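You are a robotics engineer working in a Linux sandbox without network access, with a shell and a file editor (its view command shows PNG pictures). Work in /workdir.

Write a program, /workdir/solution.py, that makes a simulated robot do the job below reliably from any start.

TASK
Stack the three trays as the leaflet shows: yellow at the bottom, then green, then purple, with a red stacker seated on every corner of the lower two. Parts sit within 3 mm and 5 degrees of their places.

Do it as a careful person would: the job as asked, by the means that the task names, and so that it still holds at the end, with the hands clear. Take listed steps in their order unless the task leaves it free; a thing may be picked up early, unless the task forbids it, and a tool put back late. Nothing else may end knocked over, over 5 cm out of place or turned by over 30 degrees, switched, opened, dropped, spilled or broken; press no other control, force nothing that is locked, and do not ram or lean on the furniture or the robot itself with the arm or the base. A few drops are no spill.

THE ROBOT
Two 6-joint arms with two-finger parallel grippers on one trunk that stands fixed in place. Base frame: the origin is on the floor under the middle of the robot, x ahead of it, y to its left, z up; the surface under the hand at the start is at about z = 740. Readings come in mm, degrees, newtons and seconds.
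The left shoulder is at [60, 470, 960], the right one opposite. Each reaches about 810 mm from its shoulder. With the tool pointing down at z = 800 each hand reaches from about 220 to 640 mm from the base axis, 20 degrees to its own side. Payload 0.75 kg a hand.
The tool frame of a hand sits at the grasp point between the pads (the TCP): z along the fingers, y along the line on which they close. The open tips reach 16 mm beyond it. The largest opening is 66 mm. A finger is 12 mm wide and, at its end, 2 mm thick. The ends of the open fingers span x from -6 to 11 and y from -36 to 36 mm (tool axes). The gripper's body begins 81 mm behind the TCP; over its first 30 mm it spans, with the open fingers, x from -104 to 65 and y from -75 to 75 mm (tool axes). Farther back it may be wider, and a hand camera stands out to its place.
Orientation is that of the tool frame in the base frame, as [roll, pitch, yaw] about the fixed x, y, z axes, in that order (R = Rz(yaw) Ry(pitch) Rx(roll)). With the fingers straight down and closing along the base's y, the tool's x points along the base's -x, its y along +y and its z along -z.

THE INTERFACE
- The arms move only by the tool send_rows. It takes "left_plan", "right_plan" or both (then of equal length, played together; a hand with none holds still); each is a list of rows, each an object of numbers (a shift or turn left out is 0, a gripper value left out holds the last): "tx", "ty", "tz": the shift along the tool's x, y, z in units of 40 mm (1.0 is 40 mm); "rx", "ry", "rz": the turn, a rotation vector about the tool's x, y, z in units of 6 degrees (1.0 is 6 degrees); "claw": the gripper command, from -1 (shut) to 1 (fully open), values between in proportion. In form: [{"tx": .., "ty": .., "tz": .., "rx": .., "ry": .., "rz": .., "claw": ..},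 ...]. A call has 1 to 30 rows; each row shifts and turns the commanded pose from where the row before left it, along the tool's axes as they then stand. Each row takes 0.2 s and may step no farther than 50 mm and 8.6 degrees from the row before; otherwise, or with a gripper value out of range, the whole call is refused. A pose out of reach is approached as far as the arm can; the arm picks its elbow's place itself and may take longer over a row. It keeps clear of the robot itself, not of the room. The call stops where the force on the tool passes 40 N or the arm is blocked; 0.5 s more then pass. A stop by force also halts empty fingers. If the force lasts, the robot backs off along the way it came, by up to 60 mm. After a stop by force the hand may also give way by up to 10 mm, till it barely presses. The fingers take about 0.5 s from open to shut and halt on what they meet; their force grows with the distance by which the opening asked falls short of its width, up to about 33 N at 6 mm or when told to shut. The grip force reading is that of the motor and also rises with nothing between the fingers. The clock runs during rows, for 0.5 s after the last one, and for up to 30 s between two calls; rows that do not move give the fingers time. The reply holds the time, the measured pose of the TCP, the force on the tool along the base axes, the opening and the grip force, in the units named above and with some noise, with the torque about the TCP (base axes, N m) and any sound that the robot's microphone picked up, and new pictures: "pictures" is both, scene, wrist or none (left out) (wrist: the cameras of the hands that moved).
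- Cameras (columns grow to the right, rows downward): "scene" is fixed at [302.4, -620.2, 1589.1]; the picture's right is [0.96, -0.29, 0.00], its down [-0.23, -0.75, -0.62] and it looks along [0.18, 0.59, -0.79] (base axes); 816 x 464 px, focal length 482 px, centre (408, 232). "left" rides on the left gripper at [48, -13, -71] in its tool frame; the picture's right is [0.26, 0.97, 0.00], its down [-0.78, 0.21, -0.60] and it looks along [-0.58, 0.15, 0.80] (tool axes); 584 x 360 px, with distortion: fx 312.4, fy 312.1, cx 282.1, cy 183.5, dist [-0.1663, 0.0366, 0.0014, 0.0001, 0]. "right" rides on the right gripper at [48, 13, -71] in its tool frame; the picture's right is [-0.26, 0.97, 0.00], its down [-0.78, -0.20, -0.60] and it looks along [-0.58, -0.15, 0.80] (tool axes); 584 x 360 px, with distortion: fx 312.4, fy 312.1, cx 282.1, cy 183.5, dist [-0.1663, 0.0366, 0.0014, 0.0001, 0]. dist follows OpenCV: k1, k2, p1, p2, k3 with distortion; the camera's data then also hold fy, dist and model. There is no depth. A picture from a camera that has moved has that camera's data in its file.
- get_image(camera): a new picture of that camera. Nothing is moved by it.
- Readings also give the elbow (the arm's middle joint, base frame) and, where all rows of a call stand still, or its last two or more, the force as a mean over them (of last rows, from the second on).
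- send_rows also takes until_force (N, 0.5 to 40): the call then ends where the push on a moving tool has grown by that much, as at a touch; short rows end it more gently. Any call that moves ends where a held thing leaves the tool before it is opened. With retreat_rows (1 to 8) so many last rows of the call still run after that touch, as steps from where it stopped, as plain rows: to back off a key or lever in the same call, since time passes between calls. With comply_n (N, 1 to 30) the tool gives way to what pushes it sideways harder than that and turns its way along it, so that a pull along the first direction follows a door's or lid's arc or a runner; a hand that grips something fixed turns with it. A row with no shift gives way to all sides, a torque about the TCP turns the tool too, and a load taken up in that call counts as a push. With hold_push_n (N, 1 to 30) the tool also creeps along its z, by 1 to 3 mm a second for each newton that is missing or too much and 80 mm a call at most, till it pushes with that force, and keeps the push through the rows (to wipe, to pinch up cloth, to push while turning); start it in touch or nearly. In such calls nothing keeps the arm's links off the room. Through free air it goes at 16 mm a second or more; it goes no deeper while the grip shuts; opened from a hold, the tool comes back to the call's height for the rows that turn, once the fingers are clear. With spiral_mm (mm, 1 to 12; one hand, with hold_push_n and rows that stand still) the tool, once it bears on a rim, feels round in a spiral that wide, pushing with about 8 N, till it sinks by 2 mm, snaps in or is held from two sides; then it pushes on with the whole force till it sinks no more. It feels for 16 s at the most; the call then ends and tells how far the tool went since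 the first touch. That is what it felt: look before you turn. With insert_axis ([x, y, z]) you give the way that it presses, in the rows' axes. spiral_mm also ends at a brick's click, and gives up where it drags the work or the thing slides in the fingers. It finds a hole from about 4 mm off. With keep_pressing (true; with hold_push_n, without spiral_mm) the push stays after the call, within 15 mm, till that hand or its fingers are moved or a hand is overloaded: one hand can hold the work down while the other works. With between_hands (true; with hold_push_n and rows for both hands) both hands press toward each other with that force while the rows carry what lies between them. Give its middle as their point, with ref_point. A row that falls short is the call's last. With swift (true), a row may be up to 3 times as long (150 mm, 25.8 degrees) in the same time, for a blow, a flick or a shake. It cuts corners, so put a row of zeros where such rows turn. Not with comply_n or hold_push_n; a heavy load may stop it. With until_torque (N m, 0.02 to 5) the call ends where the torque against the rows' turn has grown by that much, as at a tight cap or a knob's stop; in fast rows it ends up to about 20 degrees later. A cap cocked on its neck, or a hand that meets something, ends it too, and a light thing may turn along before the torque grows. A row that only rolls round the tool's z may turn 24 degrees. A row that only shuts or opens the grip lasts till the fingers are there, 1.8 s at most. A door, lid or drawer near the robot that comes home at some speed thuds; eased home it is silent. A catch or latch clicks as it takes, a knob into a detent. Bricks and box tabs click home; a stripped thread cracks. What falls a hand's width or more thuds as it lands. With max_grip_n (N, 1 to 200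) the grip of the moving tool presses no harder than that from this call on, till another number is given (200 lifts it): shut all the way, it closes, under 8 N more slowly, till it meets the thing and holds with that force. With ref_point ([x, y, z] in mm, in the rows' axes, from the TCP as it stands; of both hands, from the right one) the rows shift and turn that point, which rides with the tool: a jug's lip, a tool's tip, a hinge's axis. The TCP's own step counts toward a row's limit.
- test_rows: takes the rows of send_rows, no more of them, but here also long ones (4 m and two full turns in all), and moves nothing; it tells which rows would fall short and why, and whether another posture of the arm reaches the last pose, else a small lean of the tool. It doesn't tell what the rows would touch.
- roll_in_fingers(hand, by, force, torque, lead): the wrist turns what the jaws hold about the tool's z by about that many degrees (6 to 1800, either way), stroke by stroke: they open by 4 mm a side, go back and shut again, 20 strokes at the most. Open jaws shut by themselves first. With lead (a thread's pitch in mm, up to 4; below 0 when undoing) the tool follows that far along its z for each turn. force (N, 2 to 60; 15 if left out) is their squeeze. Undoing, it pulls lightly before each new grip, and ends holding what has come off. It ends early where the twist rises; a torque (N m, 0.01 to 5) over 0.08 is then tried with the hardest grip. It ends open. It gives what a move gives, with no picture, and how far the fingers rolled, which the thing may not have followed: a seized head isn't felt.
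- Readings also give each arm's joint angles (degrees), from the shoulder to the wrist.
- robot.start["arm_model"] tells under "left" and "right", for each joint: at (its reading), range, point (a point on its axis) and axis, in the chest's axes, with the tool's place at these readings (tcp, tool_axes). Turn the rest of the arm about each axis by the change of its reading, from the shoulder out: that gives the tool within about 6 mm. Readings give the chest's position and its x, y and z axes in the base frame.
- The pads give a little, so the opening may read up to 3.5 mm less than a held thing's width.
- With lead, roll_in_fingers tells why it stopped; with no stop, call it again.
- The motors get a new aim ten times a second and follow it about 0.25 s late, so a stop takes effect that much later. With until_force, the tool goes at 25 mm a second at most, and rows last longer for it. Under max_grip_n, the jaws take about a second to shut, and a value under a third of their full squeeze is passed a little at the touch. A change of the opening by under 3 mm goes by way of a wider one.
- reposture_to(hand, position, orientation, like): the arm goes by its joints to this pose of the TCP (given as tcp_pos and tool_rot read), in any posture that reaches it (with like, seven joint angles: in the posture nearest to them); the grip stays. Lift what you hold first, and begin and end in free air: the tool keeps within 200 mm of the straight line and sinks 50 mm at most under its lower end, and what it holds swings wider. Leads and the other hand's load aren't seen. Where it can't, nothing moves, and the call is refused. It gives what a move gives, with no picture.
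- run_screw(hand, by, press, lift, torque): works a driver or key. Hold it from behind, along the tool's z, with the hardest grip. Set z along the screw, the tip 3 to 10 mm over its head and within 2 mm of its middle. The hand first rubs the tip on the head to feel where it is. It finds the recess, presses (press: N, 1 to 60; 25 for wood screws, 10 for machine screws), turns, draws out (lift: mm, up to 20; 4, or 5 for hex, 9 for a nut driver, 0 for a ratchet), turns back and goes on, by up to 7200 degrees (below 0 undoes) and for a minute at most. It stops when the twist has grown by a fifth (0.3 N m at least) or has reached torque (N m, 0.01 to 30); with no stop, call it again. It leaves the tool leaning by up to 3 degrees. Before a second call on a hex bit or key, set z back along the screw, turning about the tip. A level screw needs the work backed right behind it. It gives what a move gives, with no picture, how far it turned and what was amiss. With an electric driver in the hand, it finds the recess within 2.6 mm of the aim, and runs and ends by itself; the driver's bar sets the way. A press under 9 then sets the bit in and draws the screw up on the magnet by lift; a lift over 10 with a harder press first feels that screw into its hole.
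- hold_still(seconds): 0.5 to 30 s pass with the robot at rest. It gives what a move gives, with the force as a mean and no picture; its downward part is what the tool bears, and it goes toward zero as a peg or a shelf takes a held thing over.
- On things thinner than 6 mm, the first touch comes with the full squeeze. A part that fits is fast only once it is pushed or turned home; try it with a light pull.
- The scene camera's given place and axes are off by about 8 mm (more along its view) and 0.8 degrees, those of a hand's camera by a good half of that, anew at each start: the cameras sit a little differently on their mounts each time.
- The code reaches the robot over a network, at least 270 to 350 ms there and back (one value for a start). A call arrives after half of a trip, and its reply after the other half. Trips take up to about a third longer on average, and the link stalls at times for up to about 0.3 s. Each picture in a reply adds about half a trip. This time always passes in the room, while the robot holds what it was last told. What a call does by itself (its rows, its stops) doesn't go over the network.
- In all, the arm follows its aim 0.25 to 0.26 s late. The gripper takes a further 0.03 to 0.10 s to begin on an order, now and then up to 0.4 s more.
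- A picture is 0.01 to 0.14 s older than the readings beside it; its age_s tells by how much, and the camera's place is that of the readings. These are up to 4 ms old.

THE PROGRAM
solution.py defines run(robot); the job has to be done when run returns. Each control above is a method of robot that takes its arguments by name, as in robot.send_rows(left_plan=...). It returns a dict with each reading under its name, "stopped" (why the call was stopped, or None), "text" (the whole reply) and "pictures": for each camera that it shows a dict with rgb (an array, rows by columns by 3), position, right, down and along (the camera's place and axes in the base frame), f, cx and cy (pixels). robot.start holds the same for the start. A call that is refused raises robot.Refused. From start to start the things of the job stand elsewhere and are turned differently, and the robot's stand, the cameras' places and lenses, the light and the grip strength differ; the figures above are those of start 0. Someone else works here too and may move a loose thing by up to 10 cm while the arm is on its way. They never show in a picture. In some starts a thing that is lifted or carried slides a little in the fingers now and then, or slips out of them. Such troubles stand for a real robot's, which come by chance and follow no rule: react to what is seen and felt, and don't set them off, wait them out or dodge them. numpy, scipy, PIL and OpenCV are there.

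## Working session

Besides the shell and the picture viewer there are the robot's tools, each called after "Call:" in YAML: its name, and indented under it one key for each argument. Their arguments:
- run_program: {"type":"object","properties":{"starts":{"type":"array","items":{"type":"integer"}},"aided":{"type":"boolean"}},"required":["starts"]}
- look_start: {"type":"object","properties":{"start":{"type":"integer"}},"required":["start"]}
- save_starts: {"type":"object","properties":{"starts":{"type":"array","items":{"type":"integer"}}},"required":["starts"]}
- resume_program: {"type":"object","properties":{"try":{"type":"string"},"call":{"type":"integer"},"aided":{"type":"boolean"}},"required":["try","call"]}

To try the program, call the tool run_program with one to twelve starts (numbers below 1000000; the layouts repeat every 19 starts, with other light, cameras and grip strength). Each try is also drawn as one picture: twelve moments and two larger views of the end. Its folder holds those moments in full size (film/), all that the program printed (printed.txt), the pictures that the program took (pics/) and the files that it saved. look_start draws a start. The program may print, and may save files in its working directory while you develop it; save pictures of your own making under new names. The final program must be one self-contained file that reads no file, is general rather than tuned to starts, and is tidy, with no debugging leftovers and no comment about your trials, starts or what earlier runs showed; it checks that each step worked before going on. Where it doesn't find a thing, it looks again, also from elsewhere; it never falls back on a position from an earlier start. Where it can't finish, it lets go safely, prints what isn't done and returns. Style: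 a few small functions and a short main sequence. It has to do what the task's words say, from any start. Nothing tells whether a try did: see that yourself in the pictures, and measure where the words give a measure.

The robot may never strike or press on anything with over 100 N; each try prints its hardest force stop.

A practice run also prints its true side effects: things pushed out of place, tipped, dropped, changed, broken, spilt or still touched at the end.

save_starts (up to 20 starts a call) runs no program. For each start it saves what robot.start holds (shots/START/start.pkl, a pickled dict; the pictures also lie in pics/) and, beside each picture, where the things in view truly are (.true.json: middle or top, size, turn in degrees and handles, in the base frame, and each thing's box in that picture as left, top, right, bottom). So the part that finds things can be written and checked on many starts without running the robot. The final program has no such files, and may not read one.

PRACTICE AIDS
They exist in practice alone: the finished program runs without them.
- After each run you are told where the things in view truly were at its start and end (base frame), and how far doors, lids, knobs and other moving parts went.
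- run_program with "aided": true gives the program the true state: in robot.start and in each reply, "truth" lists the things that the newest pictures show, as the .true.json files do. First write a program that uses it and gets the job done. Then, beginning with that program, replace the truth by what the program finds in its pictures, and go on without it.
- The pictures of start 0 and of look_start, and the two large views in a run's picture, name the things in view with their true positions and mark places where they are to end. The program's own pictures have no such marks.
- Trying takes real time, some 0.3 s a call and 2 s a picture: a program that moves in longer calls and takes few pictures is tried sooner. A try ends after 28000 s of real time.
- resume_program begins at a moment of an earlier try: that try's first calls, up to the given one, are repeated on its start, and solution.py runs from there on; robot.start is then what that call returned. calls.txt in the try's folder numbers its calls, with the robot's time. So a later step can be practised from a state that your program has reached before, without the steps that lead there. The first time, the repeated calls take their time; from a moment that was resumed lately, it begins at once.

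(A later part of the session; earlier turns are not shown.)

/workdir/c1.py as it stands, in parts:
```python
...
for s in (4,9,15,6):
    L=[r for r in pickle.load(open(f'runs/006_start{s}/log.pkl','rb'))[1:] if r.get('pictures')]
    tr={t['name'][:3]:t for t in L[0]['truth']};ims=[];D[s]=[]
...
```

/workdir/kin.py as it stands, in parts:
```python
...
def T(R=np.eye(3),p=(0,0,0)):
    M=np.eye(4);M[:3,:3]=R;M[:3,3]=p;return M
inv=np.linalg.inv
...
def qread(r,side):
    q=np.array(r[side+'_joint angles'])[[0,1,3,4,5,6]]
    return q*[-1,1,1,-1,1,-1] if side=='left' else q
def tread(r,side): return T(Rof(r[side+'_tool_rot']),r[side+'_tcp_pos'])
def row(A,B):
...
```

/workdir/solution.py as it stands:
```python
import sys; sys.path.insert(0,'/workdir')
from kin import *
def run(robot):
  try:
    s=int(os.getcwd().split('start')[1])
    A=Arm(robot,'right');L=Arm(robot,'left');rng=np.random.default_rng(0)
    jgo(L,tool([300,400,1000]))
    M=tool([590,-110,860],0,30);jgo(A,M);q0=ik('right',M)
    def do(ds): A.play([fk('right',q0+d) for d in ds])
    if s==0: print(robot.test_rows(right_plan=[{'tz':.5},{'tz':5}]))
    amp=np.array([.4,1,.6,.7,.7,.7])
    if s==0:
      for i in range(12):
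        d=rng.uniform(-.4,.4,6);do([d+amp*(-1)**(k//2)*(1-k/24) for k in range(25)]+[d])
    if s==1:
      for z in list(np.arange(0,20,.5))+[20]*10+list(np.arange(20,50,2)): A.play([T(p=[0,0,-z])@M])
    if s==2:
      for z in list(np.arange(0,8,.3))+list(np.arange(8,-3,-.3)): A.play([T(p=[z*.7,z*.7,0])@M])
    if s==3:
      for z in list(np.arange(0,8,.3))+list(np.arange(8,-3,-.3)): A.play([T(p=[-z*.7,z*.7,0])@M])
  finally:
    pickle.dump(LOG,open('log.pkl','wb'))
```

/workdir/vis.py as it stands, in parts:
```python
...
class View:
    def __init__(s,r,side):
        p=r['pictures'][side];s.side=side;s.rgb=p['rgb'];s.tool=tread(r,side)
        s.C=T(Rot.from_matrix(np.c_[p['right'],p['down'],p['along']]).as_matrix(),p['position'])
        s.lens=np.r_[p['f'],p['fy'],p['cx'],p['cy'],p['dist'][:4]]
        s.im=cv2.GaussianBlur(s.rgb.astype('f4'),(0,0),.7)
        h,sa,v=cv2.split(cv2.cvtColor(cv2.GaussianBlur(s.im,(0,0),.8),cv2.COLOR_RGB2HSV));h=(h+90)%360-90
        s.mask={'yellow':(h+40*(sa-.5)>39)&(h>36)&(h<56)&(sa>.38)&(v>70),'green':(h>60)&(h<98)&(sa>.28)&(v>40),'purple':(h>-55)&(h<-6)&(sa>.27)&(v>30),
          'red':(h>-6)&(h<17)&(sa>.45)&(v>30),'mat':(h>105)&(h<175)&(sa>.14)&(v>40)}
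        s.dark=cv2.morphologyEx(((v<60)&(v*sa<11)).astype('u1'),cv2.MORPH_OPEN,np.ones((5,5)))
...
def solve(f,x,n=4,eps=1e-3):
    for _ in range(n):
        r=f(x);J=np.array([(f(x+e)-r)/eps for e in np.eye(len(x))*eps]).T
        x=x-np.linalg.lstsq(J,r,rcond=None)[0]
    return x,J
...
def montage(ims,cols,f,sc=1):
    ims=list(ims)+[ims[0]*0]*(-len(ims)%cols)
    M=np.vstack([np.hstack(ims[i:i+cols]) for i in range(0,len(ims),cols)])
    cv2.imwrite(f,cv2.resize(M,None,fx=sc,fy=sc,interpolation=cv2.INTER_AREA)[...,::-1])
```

View /workdir/v/a.png

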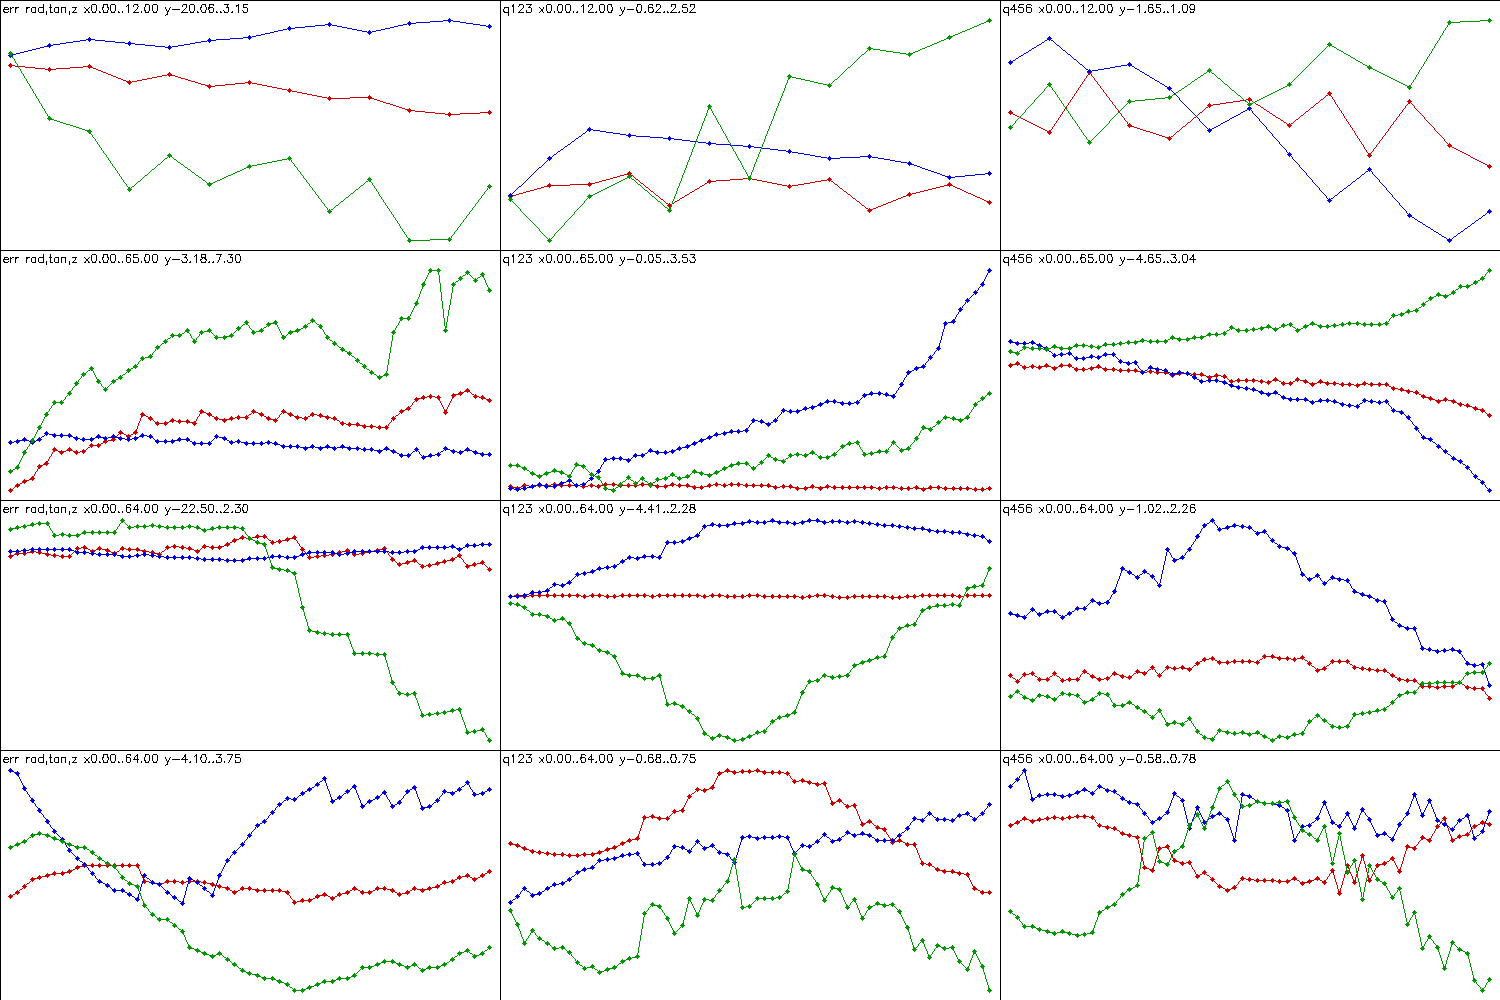

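```bash
cd /workdir; mkdir -p src
cat > src/a_geometry.py <<'E'
"""Stack three trays (yellow, green, purple) with a red stacker on each corner of the lower two.

Poses are 4x4 matrices in mm and angles are degrees. A tray's frame lies in the middle of its
rim, x along its length. A stacker's frame lies in its middle, with its fence at -x and -y.
"""
from collections import namedtuple
from itertools import product

import cv2
import numpy as np
from numpy.linalg import inv, norm

TABLE_Z, MAT_Z, BOARD_Z = 740.0, 745.0, 755.0
MAT_SIZE = (270, 190)
TRAY_SIZE = (240, 150, 20)
RIM = (118.7, 73.7)             # half length and width of the rim's centre line
SEAT_INSET = 11.0               # from that line inward to the middle of a seated stacker
SEAT_RISE = 12.5                # from the rim up to the middle of a seated stacker
SLOT_DEPTH = 9.0
FENCE_HEIGHT = 11.0
TRAY_PITCH = 43.0               # from rim to rim in the stack
COLOURS = ("yellow", "green", "purple")


class Setback(Exception):
    """A step did not go as planned: look again before going on."""


# ---------------------------------------------------------------- geometry

def turn(axis, angle):
    """Rotation about x (0), y (1) or z (2), as a pose; the angle may be an array."""
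    a = np.radians(angle)
    i, j = (axis + 1) % 3, (axis + 2) % 3
    M = np.tile(np.eye(4), np.shape(a) + (1, 1))
    M[..., i, i] = M[..., j, j] = np.cos(a)
    M[..., j, i], M[..., i, j] = np.sin(a), -np.sin(a)
    return M


def shift(x=0.0, y=0.0, z=0.0):
    M = np.eye(4)
    M[:3, 3] = x, y, z
    return M


def twist(v):
    """Pose from a shift and a rotation vector."""
    M = shift(*v[:3])
    M[:3, :3] = cv2.Rodrigues(np.radians(np.array(v[3:], float)))[0]
    return M


def untwist(M):
    R = M[:3, :3]
    small = np.array([R[2, 1] - R[1, 2], R[0, 2] - R[2, 0], R[1, 0] - R[0, 1]]) / 2
    vector = small if np.trace(R) > 2.9999 else cv2.Rodrigues(R.copy())[0].ravel()
    return np.r_[M[:3, 3], np.degrees(vector)]


def nudged(M, v):
    """M shifted along the base axes and turned about its own origin."""
    N = twist(v) @ M
    N[:3, 3] = M[:3, 3] + v[:3]
    return N


def gap(A, B):
    """The nudge that takes pose A to pose B."""
    return np.r_[B[:3, 3] - A[:3, 3], untwist(B @ inv(A))[3:]]


def apart(A, B):
    return norm(A[:3, 3] - B[:3, 3])


def act(M, points):
    return points @ np.swapaxes(M[..., :3, :3], -1, -2) + M[..., None, :3, 3]


def unit(v):
    return v / (norm(v, axis=-1, keepdims=True) + 1e-9)


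def yaw_of(M):
    return np.degrees(np.arctan2(M[1, 0], M[0, 0]))


def tilt_of(M):
    return np.degrees(np.arccos(np.clip(M[2, 2], -1, 1)))


def facing(tray, like):
    """A tray is the same after half a turn: the one of its two frames that is nearer to like."""
    return tray if tray[:3, 0] @ like[:3, 0] >= 0 else tray @ turn(2, 180)


def jacobian(f, x, step=1e-2):
    here = f(x)
    return np.array([(f(x + d) - here) / step for d in np.eye(len(x)) * step]).T


# ---------------------------------------------------------------- kinematics

UPPER_ARM, FOREARM, HAND = (59.55, 300.0), 300.0, 199.75
JOINT_LOW = np.array([-100, -60, 26, -168, -98, -168])
JOINT_HIGH = np.array([100, 67, 165, 168, 118, 168])
DOWN = np.diag([-1.0, 1, -1, 1])


def forward(shoulder, q):
    """Tool pose for joint angles (any number of sets)."""
    a, b, c, d, e, f = np.moveaxis(q, -1, 0)
    return (shift(*shoulder) @ turn(2, a) @ turn(1, b) @ shift(UPPER_ARM[0], 0, UPPER_ARM[1])
            @ turn(1, c - 90) @ shift(FOREARM) @ turn(0, d) @ turn(1, e) @ turn(0, f)
            @ shift(HAND) @ turn(1, 90))


def inverse(shoulder, M):
    """Both wrist postures (first axis) that reach the tool poses M; nan where out of reach."""
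    x, y, z = np.moveaxis(M[..., :3, 3] - HAND * M[..., :3, 2] - shoulder, -1, 0)
    upper, d = np.hypot(*UPPER_ARM), np.sqrt(x * x + y * y + z * z)
    d = np.where(d < upper + FOREARM, d, np.nan)
    slope = np.arctan2(np.hypot(x, y), z)
    raised = np.arccos((upper ** 2 + d * d - FOREARM ** 2) / (2 * upper * d))
    dropped = np.arccos((FOREARM ** 2 + d * d - upper ** 2) / (2 * FOREARM * d))
    a = np.degrees(np.arctan2(y, x))
    b = np.degrees(slope - raised - np.arctan2(*UPPER_ARM))
    c = np.degrees(slope + dropped) - b
    W = turn(1, 90 - b - c) @ turn(2, -a) @ M @ turn(1, -90)
    wrists = [np.degrees([np.arctan2(s * W[..., 1, 0], -s * W[..., 2, 0]),
                          s * np.arccos(np.clip(W[..., 0, 0], -1, 1)),
                          np.arctan2(s * W[..., 0, 1], s * W[..., 0, 2])]) for s in (1, -1)]
    return np.array([np.stack([a, b, c, *wrist], -1) for wrist in wrists])


def tool_reading(reply, side):
    roll, pitch, yaw = reply[side + "_tool_rot"]
    return shift(*reply[side + "_tcp_pos"]) @ turn(2, yaw) @ turn(1, pitch) @ turn(0, roll)


E
cat > src/b_vision.py <<'E'
# ---------------------------------------------------------------- pictures

def sample(image, pixels, outside=0):
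    flat = np.clip(pixels, -99, 9999).astype("f4").reshape(-1, pixels.shape[-2], 2)
    values = cv2.remap(image.astype("f4", copy=False), flat, None, cv2.INTER_LINEAR,
                       borderValue=outside)
    return values.reshape(pixels.shape[:-1] + image.shape[2:])


def grown(mask, by):
    return cv2.dilate(mask.astype("u1"), np.ones((2 * by + 1,) * 2, "u1")) > 0


def colour_masks(rgb):
    smooth = cv2.GaussianBlur(rgb.astype("f4"), (0, 0), 1.0)
    hue, sat, value = cv2.split(cv2.cvtColor(smooth, cv2.COLOR_RGB2HSV))
    hue = (hue + 90) % 360 - 90

    def band(low, high, least_sat, least_value):
        return (hue > low) & (hue < high) & (sat > least_sat) & (value > least_value)

    black = ((value < 65) & (value * sat < 10)) | (value < 24)
    return {"yellow": band(36, 60, 0.38, 70) & (hue + 40 * sat > 59),
            "green": band(60, 98, 0.28, 35), "purple": band(-55, -6, 0.27, 28),
            "red": band(-6, 17, 0.45, 30), "mat": band(105, 175, 0.14, 35),
            "wood": band(22, 42, 0.25, 40), "finger": grown(~grown(~black, 3), 3)}


class View:
    """A picture from a hand camera, with the arm's readings at that moment."""

    def __init__(self, arm, picture):
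        self.arm, self.joints, self.reading = arm, arm.joints, arm.reading
        self.rgb = picture["rgb"]
        self.lens = [picture[k] for k in ("f", "fy", "cx", "cy")] + list(picture["dist"][:4])
        self.mask = colour_masks(self.rgb)
        self.blind = grown(self.mask["finger"], 3)
        self.blind[:3] = self.blind[-3:] = self.blind[:, :3] = self.blind[:, -3:] = True
        self.camera = self.camera_with(arm.errors)

    def camera_with(self, errors):
        """The camera's pose, given the errors of the six joints and of the camera's mount."""
        tool = self.arm.corrected(self.joints, self.reading, errors[:6])
        return tool @ self.arm.mount @ twist(errors[6:])

    def project(self, points):
        fx, fy, cx, cy, k1, k2, p1, p2 = self.lens
        X = (points - self.camera[:3, 3]) @ self.camera[:3, :3]
        x, y = np.moveaxis(X[..., :2] / np.maximum(X[..., 2:], 1), -1, 0)
        r = x * x + y * y
        k = 1 + k1 * r + k2 * r * r
        return np.stack([fx * (x * k + 2 * p1 * x * y + p2 * (r + 2 * x * x)) + cx,
                         fy * (y * k + 2 * p2 * x * y + p1 * (r + 2 * y * y)) + cy], -1)

    def across(self, points, directions):
        """For points on edges: pixel, direction across the edge as seen, pixel step for 1 mm."""
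        normals = unit(np.cross(points - self.camera[:3, 3], directions))
        pixels = self.project(points)
        return pixels, normals, self.project(points + normals) - pixels


def peak_offset(left, middle, right):
    return np.clip(0.5 * (left - right) / np.minimum(left - 2 * middle + right, -1e-6), -1, 1)


# ---------------------------------------------------------------- seeing trays and the mat

CELL = 4
PLAN_GRID = np.moveaxis(np.mgrid[160:880:CELL, -680:680:CELL, 0:1], 0, -1)[:, :, 0].astype("f4")
RIM_CORNERS = np.array([(x * RIM[0], y * RIM[1], -0.4)
                        for x, y in ((1, 1), (-1, 1), (-1, -1), (1, -1))])
TrayFit = namedtuple("TrayFit", "pose information sides support")


def plan_map(view, colour, z, unknown=()):
    """The plane at height z from above: 1 where it shows the colour, -1 where not, 0 if unseen."""
    image = np.where(view.mask[colour], 1, -1) * ~view.blind
    for other in unknown:
        image[grown(view.mask[other], 6) & (image < 0)] = 0
    return sample(image, view.project(PLAN_GRID + [0, 0, z]))


def best_rectangle(plan, size, z, step=4):
    """Pose of the rectangle that covers most of a plan map, and the share it finds filled."""
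    count, labels, stats, _ = cv2.connectedComponentsWithStats((plan > 0.2).astype("u1"))
    if count < 2:
        return None, 0.0
    left, top, width, height, _ = stats[1 + stats[1:, 4].argmax()]
    window = np.s_[max(top - 40, 0):top + height + 40, max(left - 40, 0):left + width + 40]
    x, y = np.mgrid[-42:43, -42:43] * CELL
    found = []
    for yaw in range(0, 180, step):
        c, s = turn(2, yaw)[:2, 0]
        inside = np.minimum(size[0] / 2 - abs(c * x + s * y), size[1] / 2 - abs(c * y - s * x))
        kernel = np.clip(inside / CELL + 0.5, 0, 1).astype("f4")
        filled = cv2.filter2D(plan[window], -1, kernel / kernel.sum(),
                              borderType=cv2.BORDER_CONSTANT)
        place = PLAN_GRID[window].reshape(-1, 3)[filled.argmax()]
        found.append((shift(*place[:2], z) @ turn(2, yaw), filled.max()))
    return max(found, key=lambda item: item[1])


def trace_rim(view, white, hidden, a, b, reach):
    """Find the bright rim within reach (mm) of the line a-b.

    Gives rows of (point, normal, offset, pixels per mm) and the number of points in view."""
    t = np.linspace(0.03, 0.97, 70)
    points = a + (b - a) * t[:, None]
    pixels, normals, steps = view.across(points, b - a)
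    scale = np.clip(norm(steps, axis=1), 0.2, 20)
    offsets = np.linspace(-reach, reach, 49)
    strip = pixels[:, None] + offsets[:, None] * steps[:, None]
    flank = (np.hypot(2.2 / scale, 2.0)[:, None] * steps)[:, None]
    middle, left, right = (sample(white, strip + k * flank) for k in (0, -1, 1))
    shown = sum(sample(hidden, strip + k * flank, 1) for k in (0, -0.6, 0.6)) == 0
    ridge = (middle - (left + right) / 2 - abs(left - right) / 4) * shown
    ends, each = np.arange(4, 45, 2), np.arange(len(t))
    lines = np.rint(ends[:, None, None] * (1 - t) + ends[:, None] * t).astype(int).reshape(-1, len(t))
    line = lines[np.clip(ridge, 0, 0.5)[each, lines].sum(1).argmax()]
    near = line[:, None] + np.arange(-3, 4)
    top = near[each, ridge[each[:, None], near].argmax(1)]
    below, at, above = (ridge[each, top + k] for k in (-1, 0, 1))
    good = (at > 0.07) & (at >= below) & (at >= above) & (below != 0) & (above != 0)
    offset = offsets[top] + peak_offset(below, at, above) * reach / 24
    in_view = shown[each, line].sum()
    return np.c_[points, normals, offset, scale][good & (good.sum() > 0.4 * in_view)], in_view


def edge_rows(points, normals, centre):
    """How far edge points move along their normals when their body is nudged."""
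    return np.concatenate([normals, np.radians(np.cross(points - centre, normals))], -1)


def fit_tray(view, guess, reaches=(14, 6, 4), doubt=(10, 10, 10, 4, 4, 4)):
    """Refine a tray's pose on its rim; doubt says how far the guess may be off."""
    white = np.log(cv2.GaussianBlur(view.rgb.astype("f4"), (0, 0), 0.8).min(2) + 15)
    hidden = (view.blind | grown(~grown(~view.mask["red"], 3), 5)).astype("f4")
    pose, prior = guess, np.diag(1 / np.square(doubt, dtype=float))
    for reach in reaches:
        corners = act(pose, RIM_CORNERS)
        traces = [trace_rim(view, white, hidden, corners[i - 1], corners[i], reach) for i in range(4)]
        marks = np.vstack([found for found, _ in traces])
        rows, offsets = edge_rows(marks[:, :3], marks[:, 3:6], pose[:3, 3]), marks[:, 6]
        step = np.zeros(6)
        for width in (reach, reach / 2, reach / 4, reach / 8):
            weights = 1 / (1 + 1 / marks[:, 7] ** 2) / (1 + ((offsets - rows @ step) / width) ** 2)
            information = rows.T * weights @ rows
            step = np.linalg.solve(information + prior,
                                   rows.T * weights @ offsets + prior @ gap(pose, guess))
        pose = nudged(pose, step)
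    agreeing = (abs(offsets - rows @ step) < 0.9).sum()
    return TrayFit(pose, information, sum(len(found) > 7 for found, _ in traces),
                   agreeing / max(sum(count for _, count in traces), 30))


def find_tray(view, colour, heights):
    """Search one view for a tray whose rim is near one of the heights."""
    fits = []
    for z in heights if view.mask[colour].sum() > 3000 else ():
        pose, filled = best_rectangle(plan_map(view, colour, z - 6), (232, 142), z)
        if filled > 0.45:
            fits.append(fit_tray(view, pose, (18, 10, 5, 4)))
    fits = [fit for fit in fits if fit.sides >= 3 and fit.support > 0.7]
    return max(fits, key=lambda fit: fit.sides + fit.support, default=None)


def find_mat(views):
    plan = sum(plan_map(view, "mat", MAT_Z, ("yellow", "red")) for view in views)
    pose, filled = best_rectangle(np.clip(plan, -0.5, 1), MAT_SIZE, MAT_Z, step=2)
    return pose if filled > 0.05 else None


def calibrate(arms, sightings):
    """Find the joint and camera errors with which all sightings of each tray agree.

    A sighting is (view, colour, fit). Gives the misfit of each, in standard deviations."""
    first = {}
    for _, colour, fit in sightings:
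        first.setdefault(colour, shift(*fit.pose[:2, 3], MAT_Z + TRAY_SIZE[2]) @ turn(2, yaw_of(fit.pose)))
    doubt = np.array(([1.5] * 3 + [2.5] * 3 + [4] * 3 + [0.25] * 3) * 2
                     + [99, 99, 1, 0.5, 0.5, 99] + [99, 99, 30, 9, 9, 99] * 2)
    terms = []
    for view, colour, fit in sightings:
        spread = inv(fit.information + 1e-4 * np.eye(6)) + np.diag([0.4] * 3 + [0.15] * 3) ** 2
        terms.append((view, colour, inv(view.camera) @ facing(fit.pose, first[colour]),
                      inv(np.linalg.cholesky(spread))))

    def misfits(x):
        errors, moves = dict(zip(arms, x[:24].reshape(2, 12))), dict(zip(COLOURS, x[24:].reshape(3, 6)))
        return np.concatenate([scale @ gap(view.camera_with(errors[view.arm]) @ seen,
                                           nudged(first[colour], moves[colour]))
                               for view, colour, seen, scale in terms])

    x = np.zeros(len(doubt))
    for width in (999, 30, 8, 4, 3):
        rows, off = jacobian(misfits, x), misfits(x)
        weights = np.repeat(1 / (1 + (norm(off.reshape(-1, 6), axis=1) / width) ** 2), 6)
        x -= np.linalg.solve(rows.T * weights @ rows + np.diag(doubt ** -2.0),
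                             rows.T * weights @ off + x / doubt ** 2)
    for arm, errors in zip(arms, x[:24].reshape(2, 12)):
        arm.errors = errors
    return norm(misfits(x).reshape(-1, 6), axis=1)


# ---------------------------------------------------------------- seeing stackers

# Section through a stacker: fence, deck, inner block, slot and outer wall.
SECTION = [(-17, -21.5), (-17, 21.2), (-13.3, 16), (-13.3, 10.5), (17, 10.5), (17, -20.8),
           (-8.4, -20.8), (-8.4, -12.5), (-13.3, -12.5), (-14.2, -21.5)]
STACKER_BLOCKS = np.array([[(-17, -17, -12.5), (17, 17, 10.5)], [(-8.4, -8.4, -20.8), (17, 17, 0)],
                           [(-17, -17, -21.5), (-13.6, 17, 16)], [(-17, -17, -21.5), (17, -13.6, 16)],
                           [(-17, -17, 0), (-16.3, 17, 21.2)], [(-17, -17, 0), (17, -16.3, 21.2)],
                           [(-17, -17, 0), (-15.1, 17, 18.6)], [(-17, -17, 0), (17, -15.1, 18.6)]], "f4")
RESTING_FACES = np.array([np.eye(4), turn(0, 90), turn(0, -90), turn(1, 90), turn(1, -90), turn(0, 180)])
CUBE_TURNS = np.array([shift(z=-5) @ face @ turn(2, yaw) @ shift(z=5)
                       for face in RESTING_FACES for yaw in (0, 90, 180, 270)])
StackerFit = namedtuple("StackerFit", "pose score support lead")


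def stacker_edges(spacing=4.5):
    """Points along all edges of a stacker, and the edges' directions."""
    lines = set()
    for (u, z), (v, w) in zip(SECTION, SECTION[1:]):
        lines |= {((u, 17, z), (v, 17, w)), ((17, u, z), (17, v, w))}
    for u, z in SECTION:
        if u < 17 and z != -12.5:
            lines |= {((u, u, z), (u, 17, z)), ((u, u, z), (17, u, z))}
    points, directions = [], []
    for a, b in np.array(sorted(lines)):
        count = max(1, round(norm(b - a) / spacing))
        points += [a + (b - a) * (i + 0.5) / count for i in range(count)]
        directions += [unit(b - a)] * count
    return np.array(points), np.array(directions)


EDGE_POINTS, EDGE_DIRECTIONS = stacker_edges()


def first_hit(eyes, points):
    """How far (mm) before the points the lines of sight enter a stacker; -inf for a miss."""
    rays = unit(points - eyes).astype("f4") + 1e-7
    a, b = ((STACKER_BLOCKS[:, k].T[..., None, None] - np.moveaxis(points, -1, 0)[:, None].astype("f4"))
            / np.moveaxis(rays, -1, 0)[:, None] for k in (0, 1))
    enter, leave = np.minimum(a, b).max(0), np.maximum(a, b).min(0)
    return np.where(enter < leave, -enter, -np.inf).max(0)


def edge_kinds(view, poses):
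    """Which edge points show in the view, and on which side (if any) the outline has its red."""
    eyes = act(inv(poses), view.camera[None, :3, 3])
    normals = unit(np.cross(EDGE_POINTS - eyes, EDGE_DIRECTIONS))
    one, other = (first_hit(eyes, EDGE_POINTS + k * normals) for k in (0.9, -0.9))
    side = np.isfinite(one).astype(int) - np.isfinite(other)
    return first_hit(eyes, EDGE_POINTS + 0 * normals) < 1.5, side


def red_edges(view):
    """Image of the gradients of redness (outlines), of shade within red (creases), and of sight."""
    r, g, _ = cv2.split(cv2.GaussianBlur(view.rgb.astype("f4"), (0, 0), 0.8))
    red, redness = view.mask["red"], r - 1.4 * g
    near = np.ones((7, 7), "u1")
    contrast = cv2.dilate(redness, near) - cv2.erode(redness, near) + 8
    layers = []
    for image, gain in ((redness, 4 * (grown(red, 3) & grown(~red, 3)) / contrast),
                        (np.log(r + g + 20), 14 * ~grown(~red, 2))):
        layers += [cv2.Sobel(image, -1, i, 1 - i) / 8 * gain * ~view.blind for i in (1, 0)]
    return np.dstack(layers).astype("f4")


def match_edges(view, edges, poses, kinds, reach):
    """Match each pose's edge points within reach (mm): rows, offsets, strengths, scales, sight."""
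    shown, side = kinds
    points = act(poses, EDGE_POINTS)
    pixels, normals, steps = view.across(points, EDGE_DIRECTIONS @ poses[:, :3, :3].swapaxes(1, 2))
    offsets = np.linspace(-reach, reach, 13)
    strip = sample(edges, pixels[..., None, :] + offsets[:, None] * steps[..., None, :])
    x, y = np.moveaxis(unit(steps)[..., None, :].astype("f4"), -1, 0)
    crease = abs(strip[..., 2] * x + strip[..., 3] * y) - abs(strip[..., 2] * y - strip[..., 3] * x)
    outline = (side[..., None] * (strip[..., 0] * x + strip[..., 1] * y)
               - abs(strip[..., 0] * y - strip[..., 1] * x))
    answer = np.maximum(outline, 0) + np.tanh(np.maximum(crease, 0)) * np.where(side, 0.4, 1)[..., None]
    top = 1 + (answer * (1 - 0.6 * (offsets / reach) ** 2))[..., 1:-1].argmax(-1)[..., None]
    below, at, above = (np.take_along_axis(answer, top + k, -1)[..., 0] for k in (-1, 0, 1))
    offset = offsets[top[..., 0]] + peak_offset(below, at, above) * reach / 6
    shown = shown & (sample(view.blind, pixels, 1) == 0)
    return (edge_rows(points, normals, poses[:, None, :3, 3]), offset,
            np.clip(at * 2.2 - 0.2, 0, 1) * shown, np.clip(norm(steps, axis=-1), 0.3, 3), shown)


def fit_stackers(views, guesses, reaches, doubt=(8, 8, 8, 15, 15, 15)):
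    """Refine many guesses of one stacker's pose on the edges in the views; best fit first."""
    edges, poses = [red_edges(view) for view in views], np.array(guesses)
    prior, moved = np.diag(1 / np.square(doubt, dtype=float)), np.zeros((len(poses), 6))
    for turn_number, reach in enumerate(reaches):
        if turn_number % 2 == 0:
            kinds = [edge_kinds(view, poses) for view in views]
        matches = [match_edges(*each, poses, kind, reach) for *each, kind in zip(views, edges, kinds)]
        rows, offsets, strength, scale, shown = (np.concatenate(part, 1) for part in zip(*matches))
        left = offsets
        for width in (reach / 2, reach / 4):
            weighted = rows.swapaxes(1, 2) * (strength * scale ** 2 / (1 + (left / width) ** 2))[:, None]
            steps = np.linalg.solve(weighted @ rows + prior,
                                    weighted @ offsets[..., None] - prior @ moved[..., None])
            left = offsets - (rows @ steps)[..., 0]
        moved += steps[..., 0]
        poses = np.array([nudged(pose, step) for pose, step in zip(poses, steps[..., 0])])
    outline = np.concatenate([side != 0 for _, side in kinds], 1) & shown
    agreeing = strength * np.exp(-0.5 * left ** 2 / (0.12 + 0.3 / scale ** 2))
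    scores = ((agreeing - 0.25 * shown - 0.45 * outline) * scale).sum(1)
    supports = (agreeing * outline).sum(1) / np.maximum(outline.sum(1), 12)
    return [StackerFit(poses[i], scores[i], supports[i], 0.0) for i in np.argsort(-scores)]


def identify_stacker(views, pose):
    """Tell which way round a roughly known block lies; lead is the margin to the next best way."""
    best, *others = fit_stackers(views, pose @ CUBE_TURNS, (6, 4, 3, 2))
    rivals = [fit.score for fit in others if norm(gap(fit.pose, best.pose)[3:]) > 40]
    return best._replace(lead=best.score - max(rivals))


def locate_stacker(views, point):
    """The full pose of the stacker whose block lies near the point."""
    leans = [np.eye(4)] + [turn(2, a) @ turn(0, 26) @ turn(2, -a) for a in range(0, 360, 60)]
    guesses = [shift(*point) @ lean @ turn(2, yaw + 90 * i) @ shift(z=5)
               for lean in leans for i, yaw in enumerate(range(0, 90, 18))]
    rough = fit_stackers(views, guesses, (10, 7, 5, 3))[0]
    return identify_stacker(views, identify_stacker(views, rough.pose).pose)


def stacker_outline(view, pose):
    mask = np.zeros(view.blind.shape, "u1")
    pixels = np.clip(view.project(act(pose, EDGE_POINTS * 1.1)), -2000, 2000)
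    return cv2.fillConvexPoly(mask, cv2.convexHull(pixels.astype("i4")), 1) > 0


def best_views(views, point, count=4):
    """The views that show most of a stacker at the point."""
    ball = point + 15 * np.array(list(product((-1, 0, 1), repeat=3)))
    worth = [sample(view.mask["red"], view.project(ball)).mean() ** 2
             / norm(point - view.camera[:3, 3]) for view in views]
    return [views[i] for i in np.argsort(worth)[::-1][:count] if worth[i] > 0.3 * max(worth)]


def red_votes(view, points):
    """For each point: up to 1 if a red block could be centred there, -1 if not, 0 if unseen."""
    depth = cv2.distanceTransform((view.mask["red"] | view.blind).astype("u1"), cv2.DIST_L2, 3)
    pixels = view.project(points)
    radius = sample(depth, pixels, 999) * norm(points - view.camera[:3, 3], axis=-1) / view.lens[0]
    vote = np.clip(radius / 9 - 1, -1, 1)
    return np.minimum(vote, sample(view.mask["red"], pixels))


def find_stackers(views):
    """All stackers that the views agree on."""
    views = [view for view in views if view.mask["red"].sum() > 200]
    places = [np.zeros((0, 3))]
    for z in np.arange(TABLE_Z + 17, TABLE_Z + 110, 7.5):
        plane = PLAN_GRID + [0, 0, z]
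        places.append(plane[sum((red_votes(view, plane) for view in views), 0 * plane[..., 0]) > 0.8])
    places, found = np.vstack(places)[:30000], []
    votes = np.array([red_votes(view, places) for view in views] if len(places) else [[0]])
    for _ in range(14):
        if votes.sum(0).max() <= 0.8:
            break
        point = places[votes.sum(0).argmax()]
        fit = locate_stacker(best_views(views, point), point)
        votes[:, norm(places - point, axis=1) < 26] = 0
        if fit.support > 0.45 and all(apart(fit.pose, other.pose) > 28 for other in found):
            found.append(fit)
            for view, vote in zip(views, votes):
                vote[sample(stacker_outline(view, fit.pose), view.project(places)) > 0] = 0
    return found


E
cat > t2.py <<'E'
import pickle,time,sys
exec(open('src/a_geometry.py').read()+open('src/b_vision.py').read())
np.set_printoptions(precision=2,suppress=True,linewidth=200)
class Arm:
    def __init__(s,side,r):
        s.side=side;s.shoulder=np.array([60,470 if side=='left' else -470,960.]);s.errors=np.zeros(12);s.note(r);p=r['pictures'][side]
        C=shift(*p['position']);C[:3,:3]=np.c_[p['right'],p['down'],p['along']];s.mount=twist(untwist(inv(s.reading)@C))
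    def note(s,r):
        s.joints=np.delete(r[s.side+'_joint angles'],2)*([-1,1,1,-1,1,-1] if s.side=='left' else 1);s.reading=tool_reading(r,s.side)
    def corrected(s,q,M,o): return forward(s.shoulder,q+o)@inv(forward(s.shoulder,q))@M
def drawst(v,P,sz=160):
    c=v.project(P[:3,3]);k=sz/(70*312/norm(P[:3,3]-v.camera[:3,3]))
    im=cv2.warpAffine(v.rgb,np.array([[k,0,sz/2-k*c[0]],[0,k,sz/2-k*c[1]]]),(sz,sz),flags=2);im=np.clip(im*1.4,0,255).astype('u1')
    sh,sd=edge_kinds(v,P[None])
    for u,a,b in zip(v.project(act(P,EDGE_POINTS)),sh[0],sd[0]):
        if a: cv2.circle(im,tuple(np.rint((u-c)*k+sz/2).astype(int)),1,(0,255,255) if b else (255,255,0),-1)
    return im
from vis import montage
ims=[]
for s in (4,9,15,6):
    L=[r for r in pickle.load(open(f'runs/006_start{s}/log.pkl','rb')) if r.get('pictures')]
    arms={k:Arm(k,L[0]) for k in('left','right')};V=[]
    for r in L[2:]: a=arms[r['side']];a.note(r);V.append(View(a,r['pictures'][a.side]))
    t=time.time();S=[(v,c,f) for v in V[:6]+V[12:13]+V[20:26] for c in COLOURS for f in [find_tray(v,c,[770])] if f]
    t1=time.time();m=calibrate(list(arms.values()),S);print(s,len(S),m.round(1),round(t1-t,1),round(time.time()-t1,1));print('  ',arms['left'].errors,'\n  ',arms['right'].errors)
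    for v in V: v.camera=v.camera_with(v.arm.errors)
    M=find_mat(V[:6]+V[20:26]);print('  mat',M[:3,3],yaw_of(M),[(t['centre'],t['yaw']) for t in L[1]['truth'] if 'mat' in t['name']])
    t=time.time();W=V[20:26]+V[36:40];F=find_stackers(W);print('  t',time.time()-t)
    for f in F:
        tr=min((t for t in L[1]['truth'] if 'corner' in t['name']),key=lambda t:norm(t['centre']-f.pose[:3,3]))
        bv=best_views(V,f.pose[:3,3]);g=identify_stacker(bv,f.pose)
        print('  ',f.pose[:3,3]-tr['centre'],f'tilt {tilt_of(f.pose):.0f}/{tr["tilt"]} yaw {yaw_of(f.pose):.0f}/{tr["yaw"]} sc {f.score:.0f} sup {f.support:.2f} lead {f.lead:.0f} | {norm(gap(f.pose,g.pose)[3:]):.0f} {g.support:.2f} {g.lead:.0f}')
        ims.append(drawst(bv[0],g.pose))
montage(ims,8,'v/a.png')
E
OMP_NUM_THREADS=1 python3 t2.py
```

```text
4 20 [1.4 1.  1.1 1.4 1.9 0.9 0.7 1.3 1.5 0.7 2.4 1.  1.  0.8 0.9 2.1 0.6 2.  2.8 2.7] 2.9 0.8
   [ 0.68 -0.36  0.56 -2.84 -0.91 -1.69  1.74  2.42 -1.64 -0.26  0.22  0.13] 
   [ 0.42 -0.44  0.9  -2.17 -0.44  0.26 -0.25 -1.7   7.53  0.12 -0.03 -0.01]
  mat [544. -24. 745.] 92.0 []
  t 3.2520806789398193
   [-1.76 -2.87  0.16] tilt 83/83 yaw 160/161.0 sc 113 sup 0.77 lead 119 | 1 0.79 158
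   [-2.65 -3.61  0.91] tilt 1/0 yaw -176/-176.0 sc 64 sup 0.78 lead 55 | 0 0.80 198
   [-2.23 -3.08  0.57] tilt 0/0 yaw 93/94.0 sc 58 sup 0.70 lead 69 | 0 0.82 175
   [-2.11 -3.82 -0.92] tilt 88/90 yaw 135/137.0 sc 20 sup 0.60 lead 34 | 2 0.65 80
   [-2.56 -3.14  0.78] tilt 1/0 yaw -175/-175.0 sc 43 sup 0.85 lead 43 | 1 0.83 151
   [-2.43 -3.15  0.61] tilt 1/0 yaw -20/-20.0 sc 48 sup 0.78 lead 52 | 0 0.79 134
   [-2.07 -3.08  0.98] tilt 29/29 yaw -153/-152.0 sc 60 sup 0.82 lead 49 | 1 0.70 139
   [-1.74 -3.25  0.22] tilt 1/0 yaw 99/98.0 sc 7 sup 0.74 lead 0 | 1 0.76 50
9 12 [1.4 1.4 0.6 0.7 0.8 0.1 0.8 1.5 0.9 0.8 1.8 1.1] 1.6 0.5
   [  1.28  -0.39   0.13  -2.45   1.77   1.3    0.29   4.24 -10.33   0.     0.05   0.05] 
   [-1.29 -0.23 -0.19  3.24  1.66 -2.25  0.92 -1.09  1.26 -0.26 -0.05 -0.07]
  mat [532.  68. 745.] 84.0 []
  t 3.451225757598877
   [-1.65  1.9   1.38] tilt 2/0 yaw -11/-11.0 sc -10 sup 0.50 lead 53 | 1 0.56 93
   [-1.87  1.23  1.6 ] tilt 4/0 yaw 172/174.0 sc 16 sup 0.53 lead 42 | 4 0.68 147
   [-2.46  0.08  0.57] tilt 2/0 yaw 13/12.0 sc 5 sup 0.64 lead 20 | 1 0.67 103
   [-2.85  1.37  0.76] tilt 2/0 yaw -5/-6.0 sc 2 sup 0.64 lead 40 | 1 0.86 117
   [-3.35  1.43  1.69] tilt 2/0 yaw -95/-96.0 sc -5 sup 0.62 lead 20 | 2 0.67 69
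   [-3.08  1.03  0.12] tilt 2/0 yaw 4/5.0 sc 6 sup 0.60 lead 15 | 1 0.67 82
   [-6.95  3.82 -1.44] tilt 154/0 yaw 145/55.0 sc 12 sup 0.80 lead 3 | 170 0.35 18
   [117.75 784.85  70.99] tilt 158/0 yaw -164/135.0 sc -1 sup 0.48 lead 0 | 120 0.00 0
   [-34.12 756.38  79.65] tilt 12/0 yaw 111/-11.0 sc 2 sup 0.88 lead 1 | 120 0.80 0
   [ 92.2  767.47  68.37] tilt 73/0 yaw 39/135.0 sc 0 sup 0.74 lead 0 | 97 0.79 0
15 15 [1.4 2.1 1.7 1.  0.5 1.  1.1 0.7 0.9 1.1 1.6 0.  0.3 1.5 1.3] 2.7 0.6
   [ 1.16 -0.6   0.67 -3.1   1.26 -1.59 -1.58  5.13 -1.93  0.15 -0.17 -0.14] 
   [ 0.82  0.26 -0.17 -2.09  0.7  -1.13  5.78 -4.36 -8.32  0.23  0.04 -0.01]
  mat [548. -40. 745.] 92.0 []
  t 2.923501491546631
   [-3.38 -0.19  0.29] tilt 0/0 yaw 47/46.0 sc 85 sup 0.82 lead 81 | 0 0.82 128
   [-3.02  1.14  0.47] tilt 87/90 yaw 164/109.0 sc 62 sup 0.74 lead 57 | 1 0.66 71
   [-1.46 -0.33  0.58] tilt 90/90 yaw 137/152.0 sc 42 sup 0.73 lead 38 | 3 0.59 27
   [-3.54 -0.2  -0.84] tilt 91/90 yaw -46/-29.0 sc 18 sup 0.64 lead 31 | 1 0.71 89
   [-2.39 -0.78  0.2 ] tilt 89/90 yaw -59/-60.0 sc 33 sup 0.70 lead 23 | 1 0.53 81
   [-2.63 -1.94 -0.23] tilt 29/29 yaw 143/142.0 sc 29 sup 0.67 lead 34 | 1 0.60 107
   [-2.89  1.29  0.85] tilt 90/90 yaw -132/-132.0 sc 43 sup 0.78 lead 32 | 1 0.65 65
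   [-2.86 -1.13  0.07] tilt 1/0 yaw -74/-74.0 sc 57 sup 0.79 lead 55 | 1 0.72 104
6 15 [ 0.8  1.9  1.1  0.8  0.4  0.7  1.2  1.   0.5 26.9  1.9  1.3  5.7  0.6  1.2] 2.1 0.6
   [-1.21 -0.18  0.29  2.43 -2.79  1.65  1.55  1.12 -4.28  0.02  0.11  0.1 ] 
   [-0.26 -0.   -0.05  0.18 -0.78  0.37  3.86  4.76  2.95 -0.11 -0.03 -0.03]
  mat [516. -44. 745.] 94.0 []
  t 2.883967638015747
   [ 2.85 -0.45  0.43] tilt 0/0 yaw 3/3.0 sc 82 sup 0.77 lead 89 | 1 0.74 172
   [ 3.84 -0.72 -1.92] tilt 19/21 yaw 56/56.0 sc 60 sup 0.69 lead 56 | 0 0.66 134
   [ 3.28 -0.61  0.47] tilt 90/90 yaw -169/-134.0 sc 82 sup 0.79 lead 69 | 1 0.77 93
   [1.33 0.62 3.5 ] tilt 1/0 yaw -61/-61.0 sc 22 sup 0.92 lead 18 | 0 0.73 85
   [ 3.18 -1.84 -1.44] tilt 1/0 yaw -180/-179.0 sc 33 sup 0.78 lead 33 | 0 0.76 114
   [ 3.07 -0.08  0.35] tilt 0/0 yaw 3/3.0 sc 48 sup 0.75 lead 53 | 1 0.72 119
   [ 3.02 -0.16  1.15] tilt 1/0 yaw 113/113.0 sc 52 sup 0.72 lead 53 | 1 0.80 179
   [15.33 50.96 80.72] tilt 176/90 yaw 81/-13.0 sc 9 sup 0.98 lead 4 | 178 0.09 9
```

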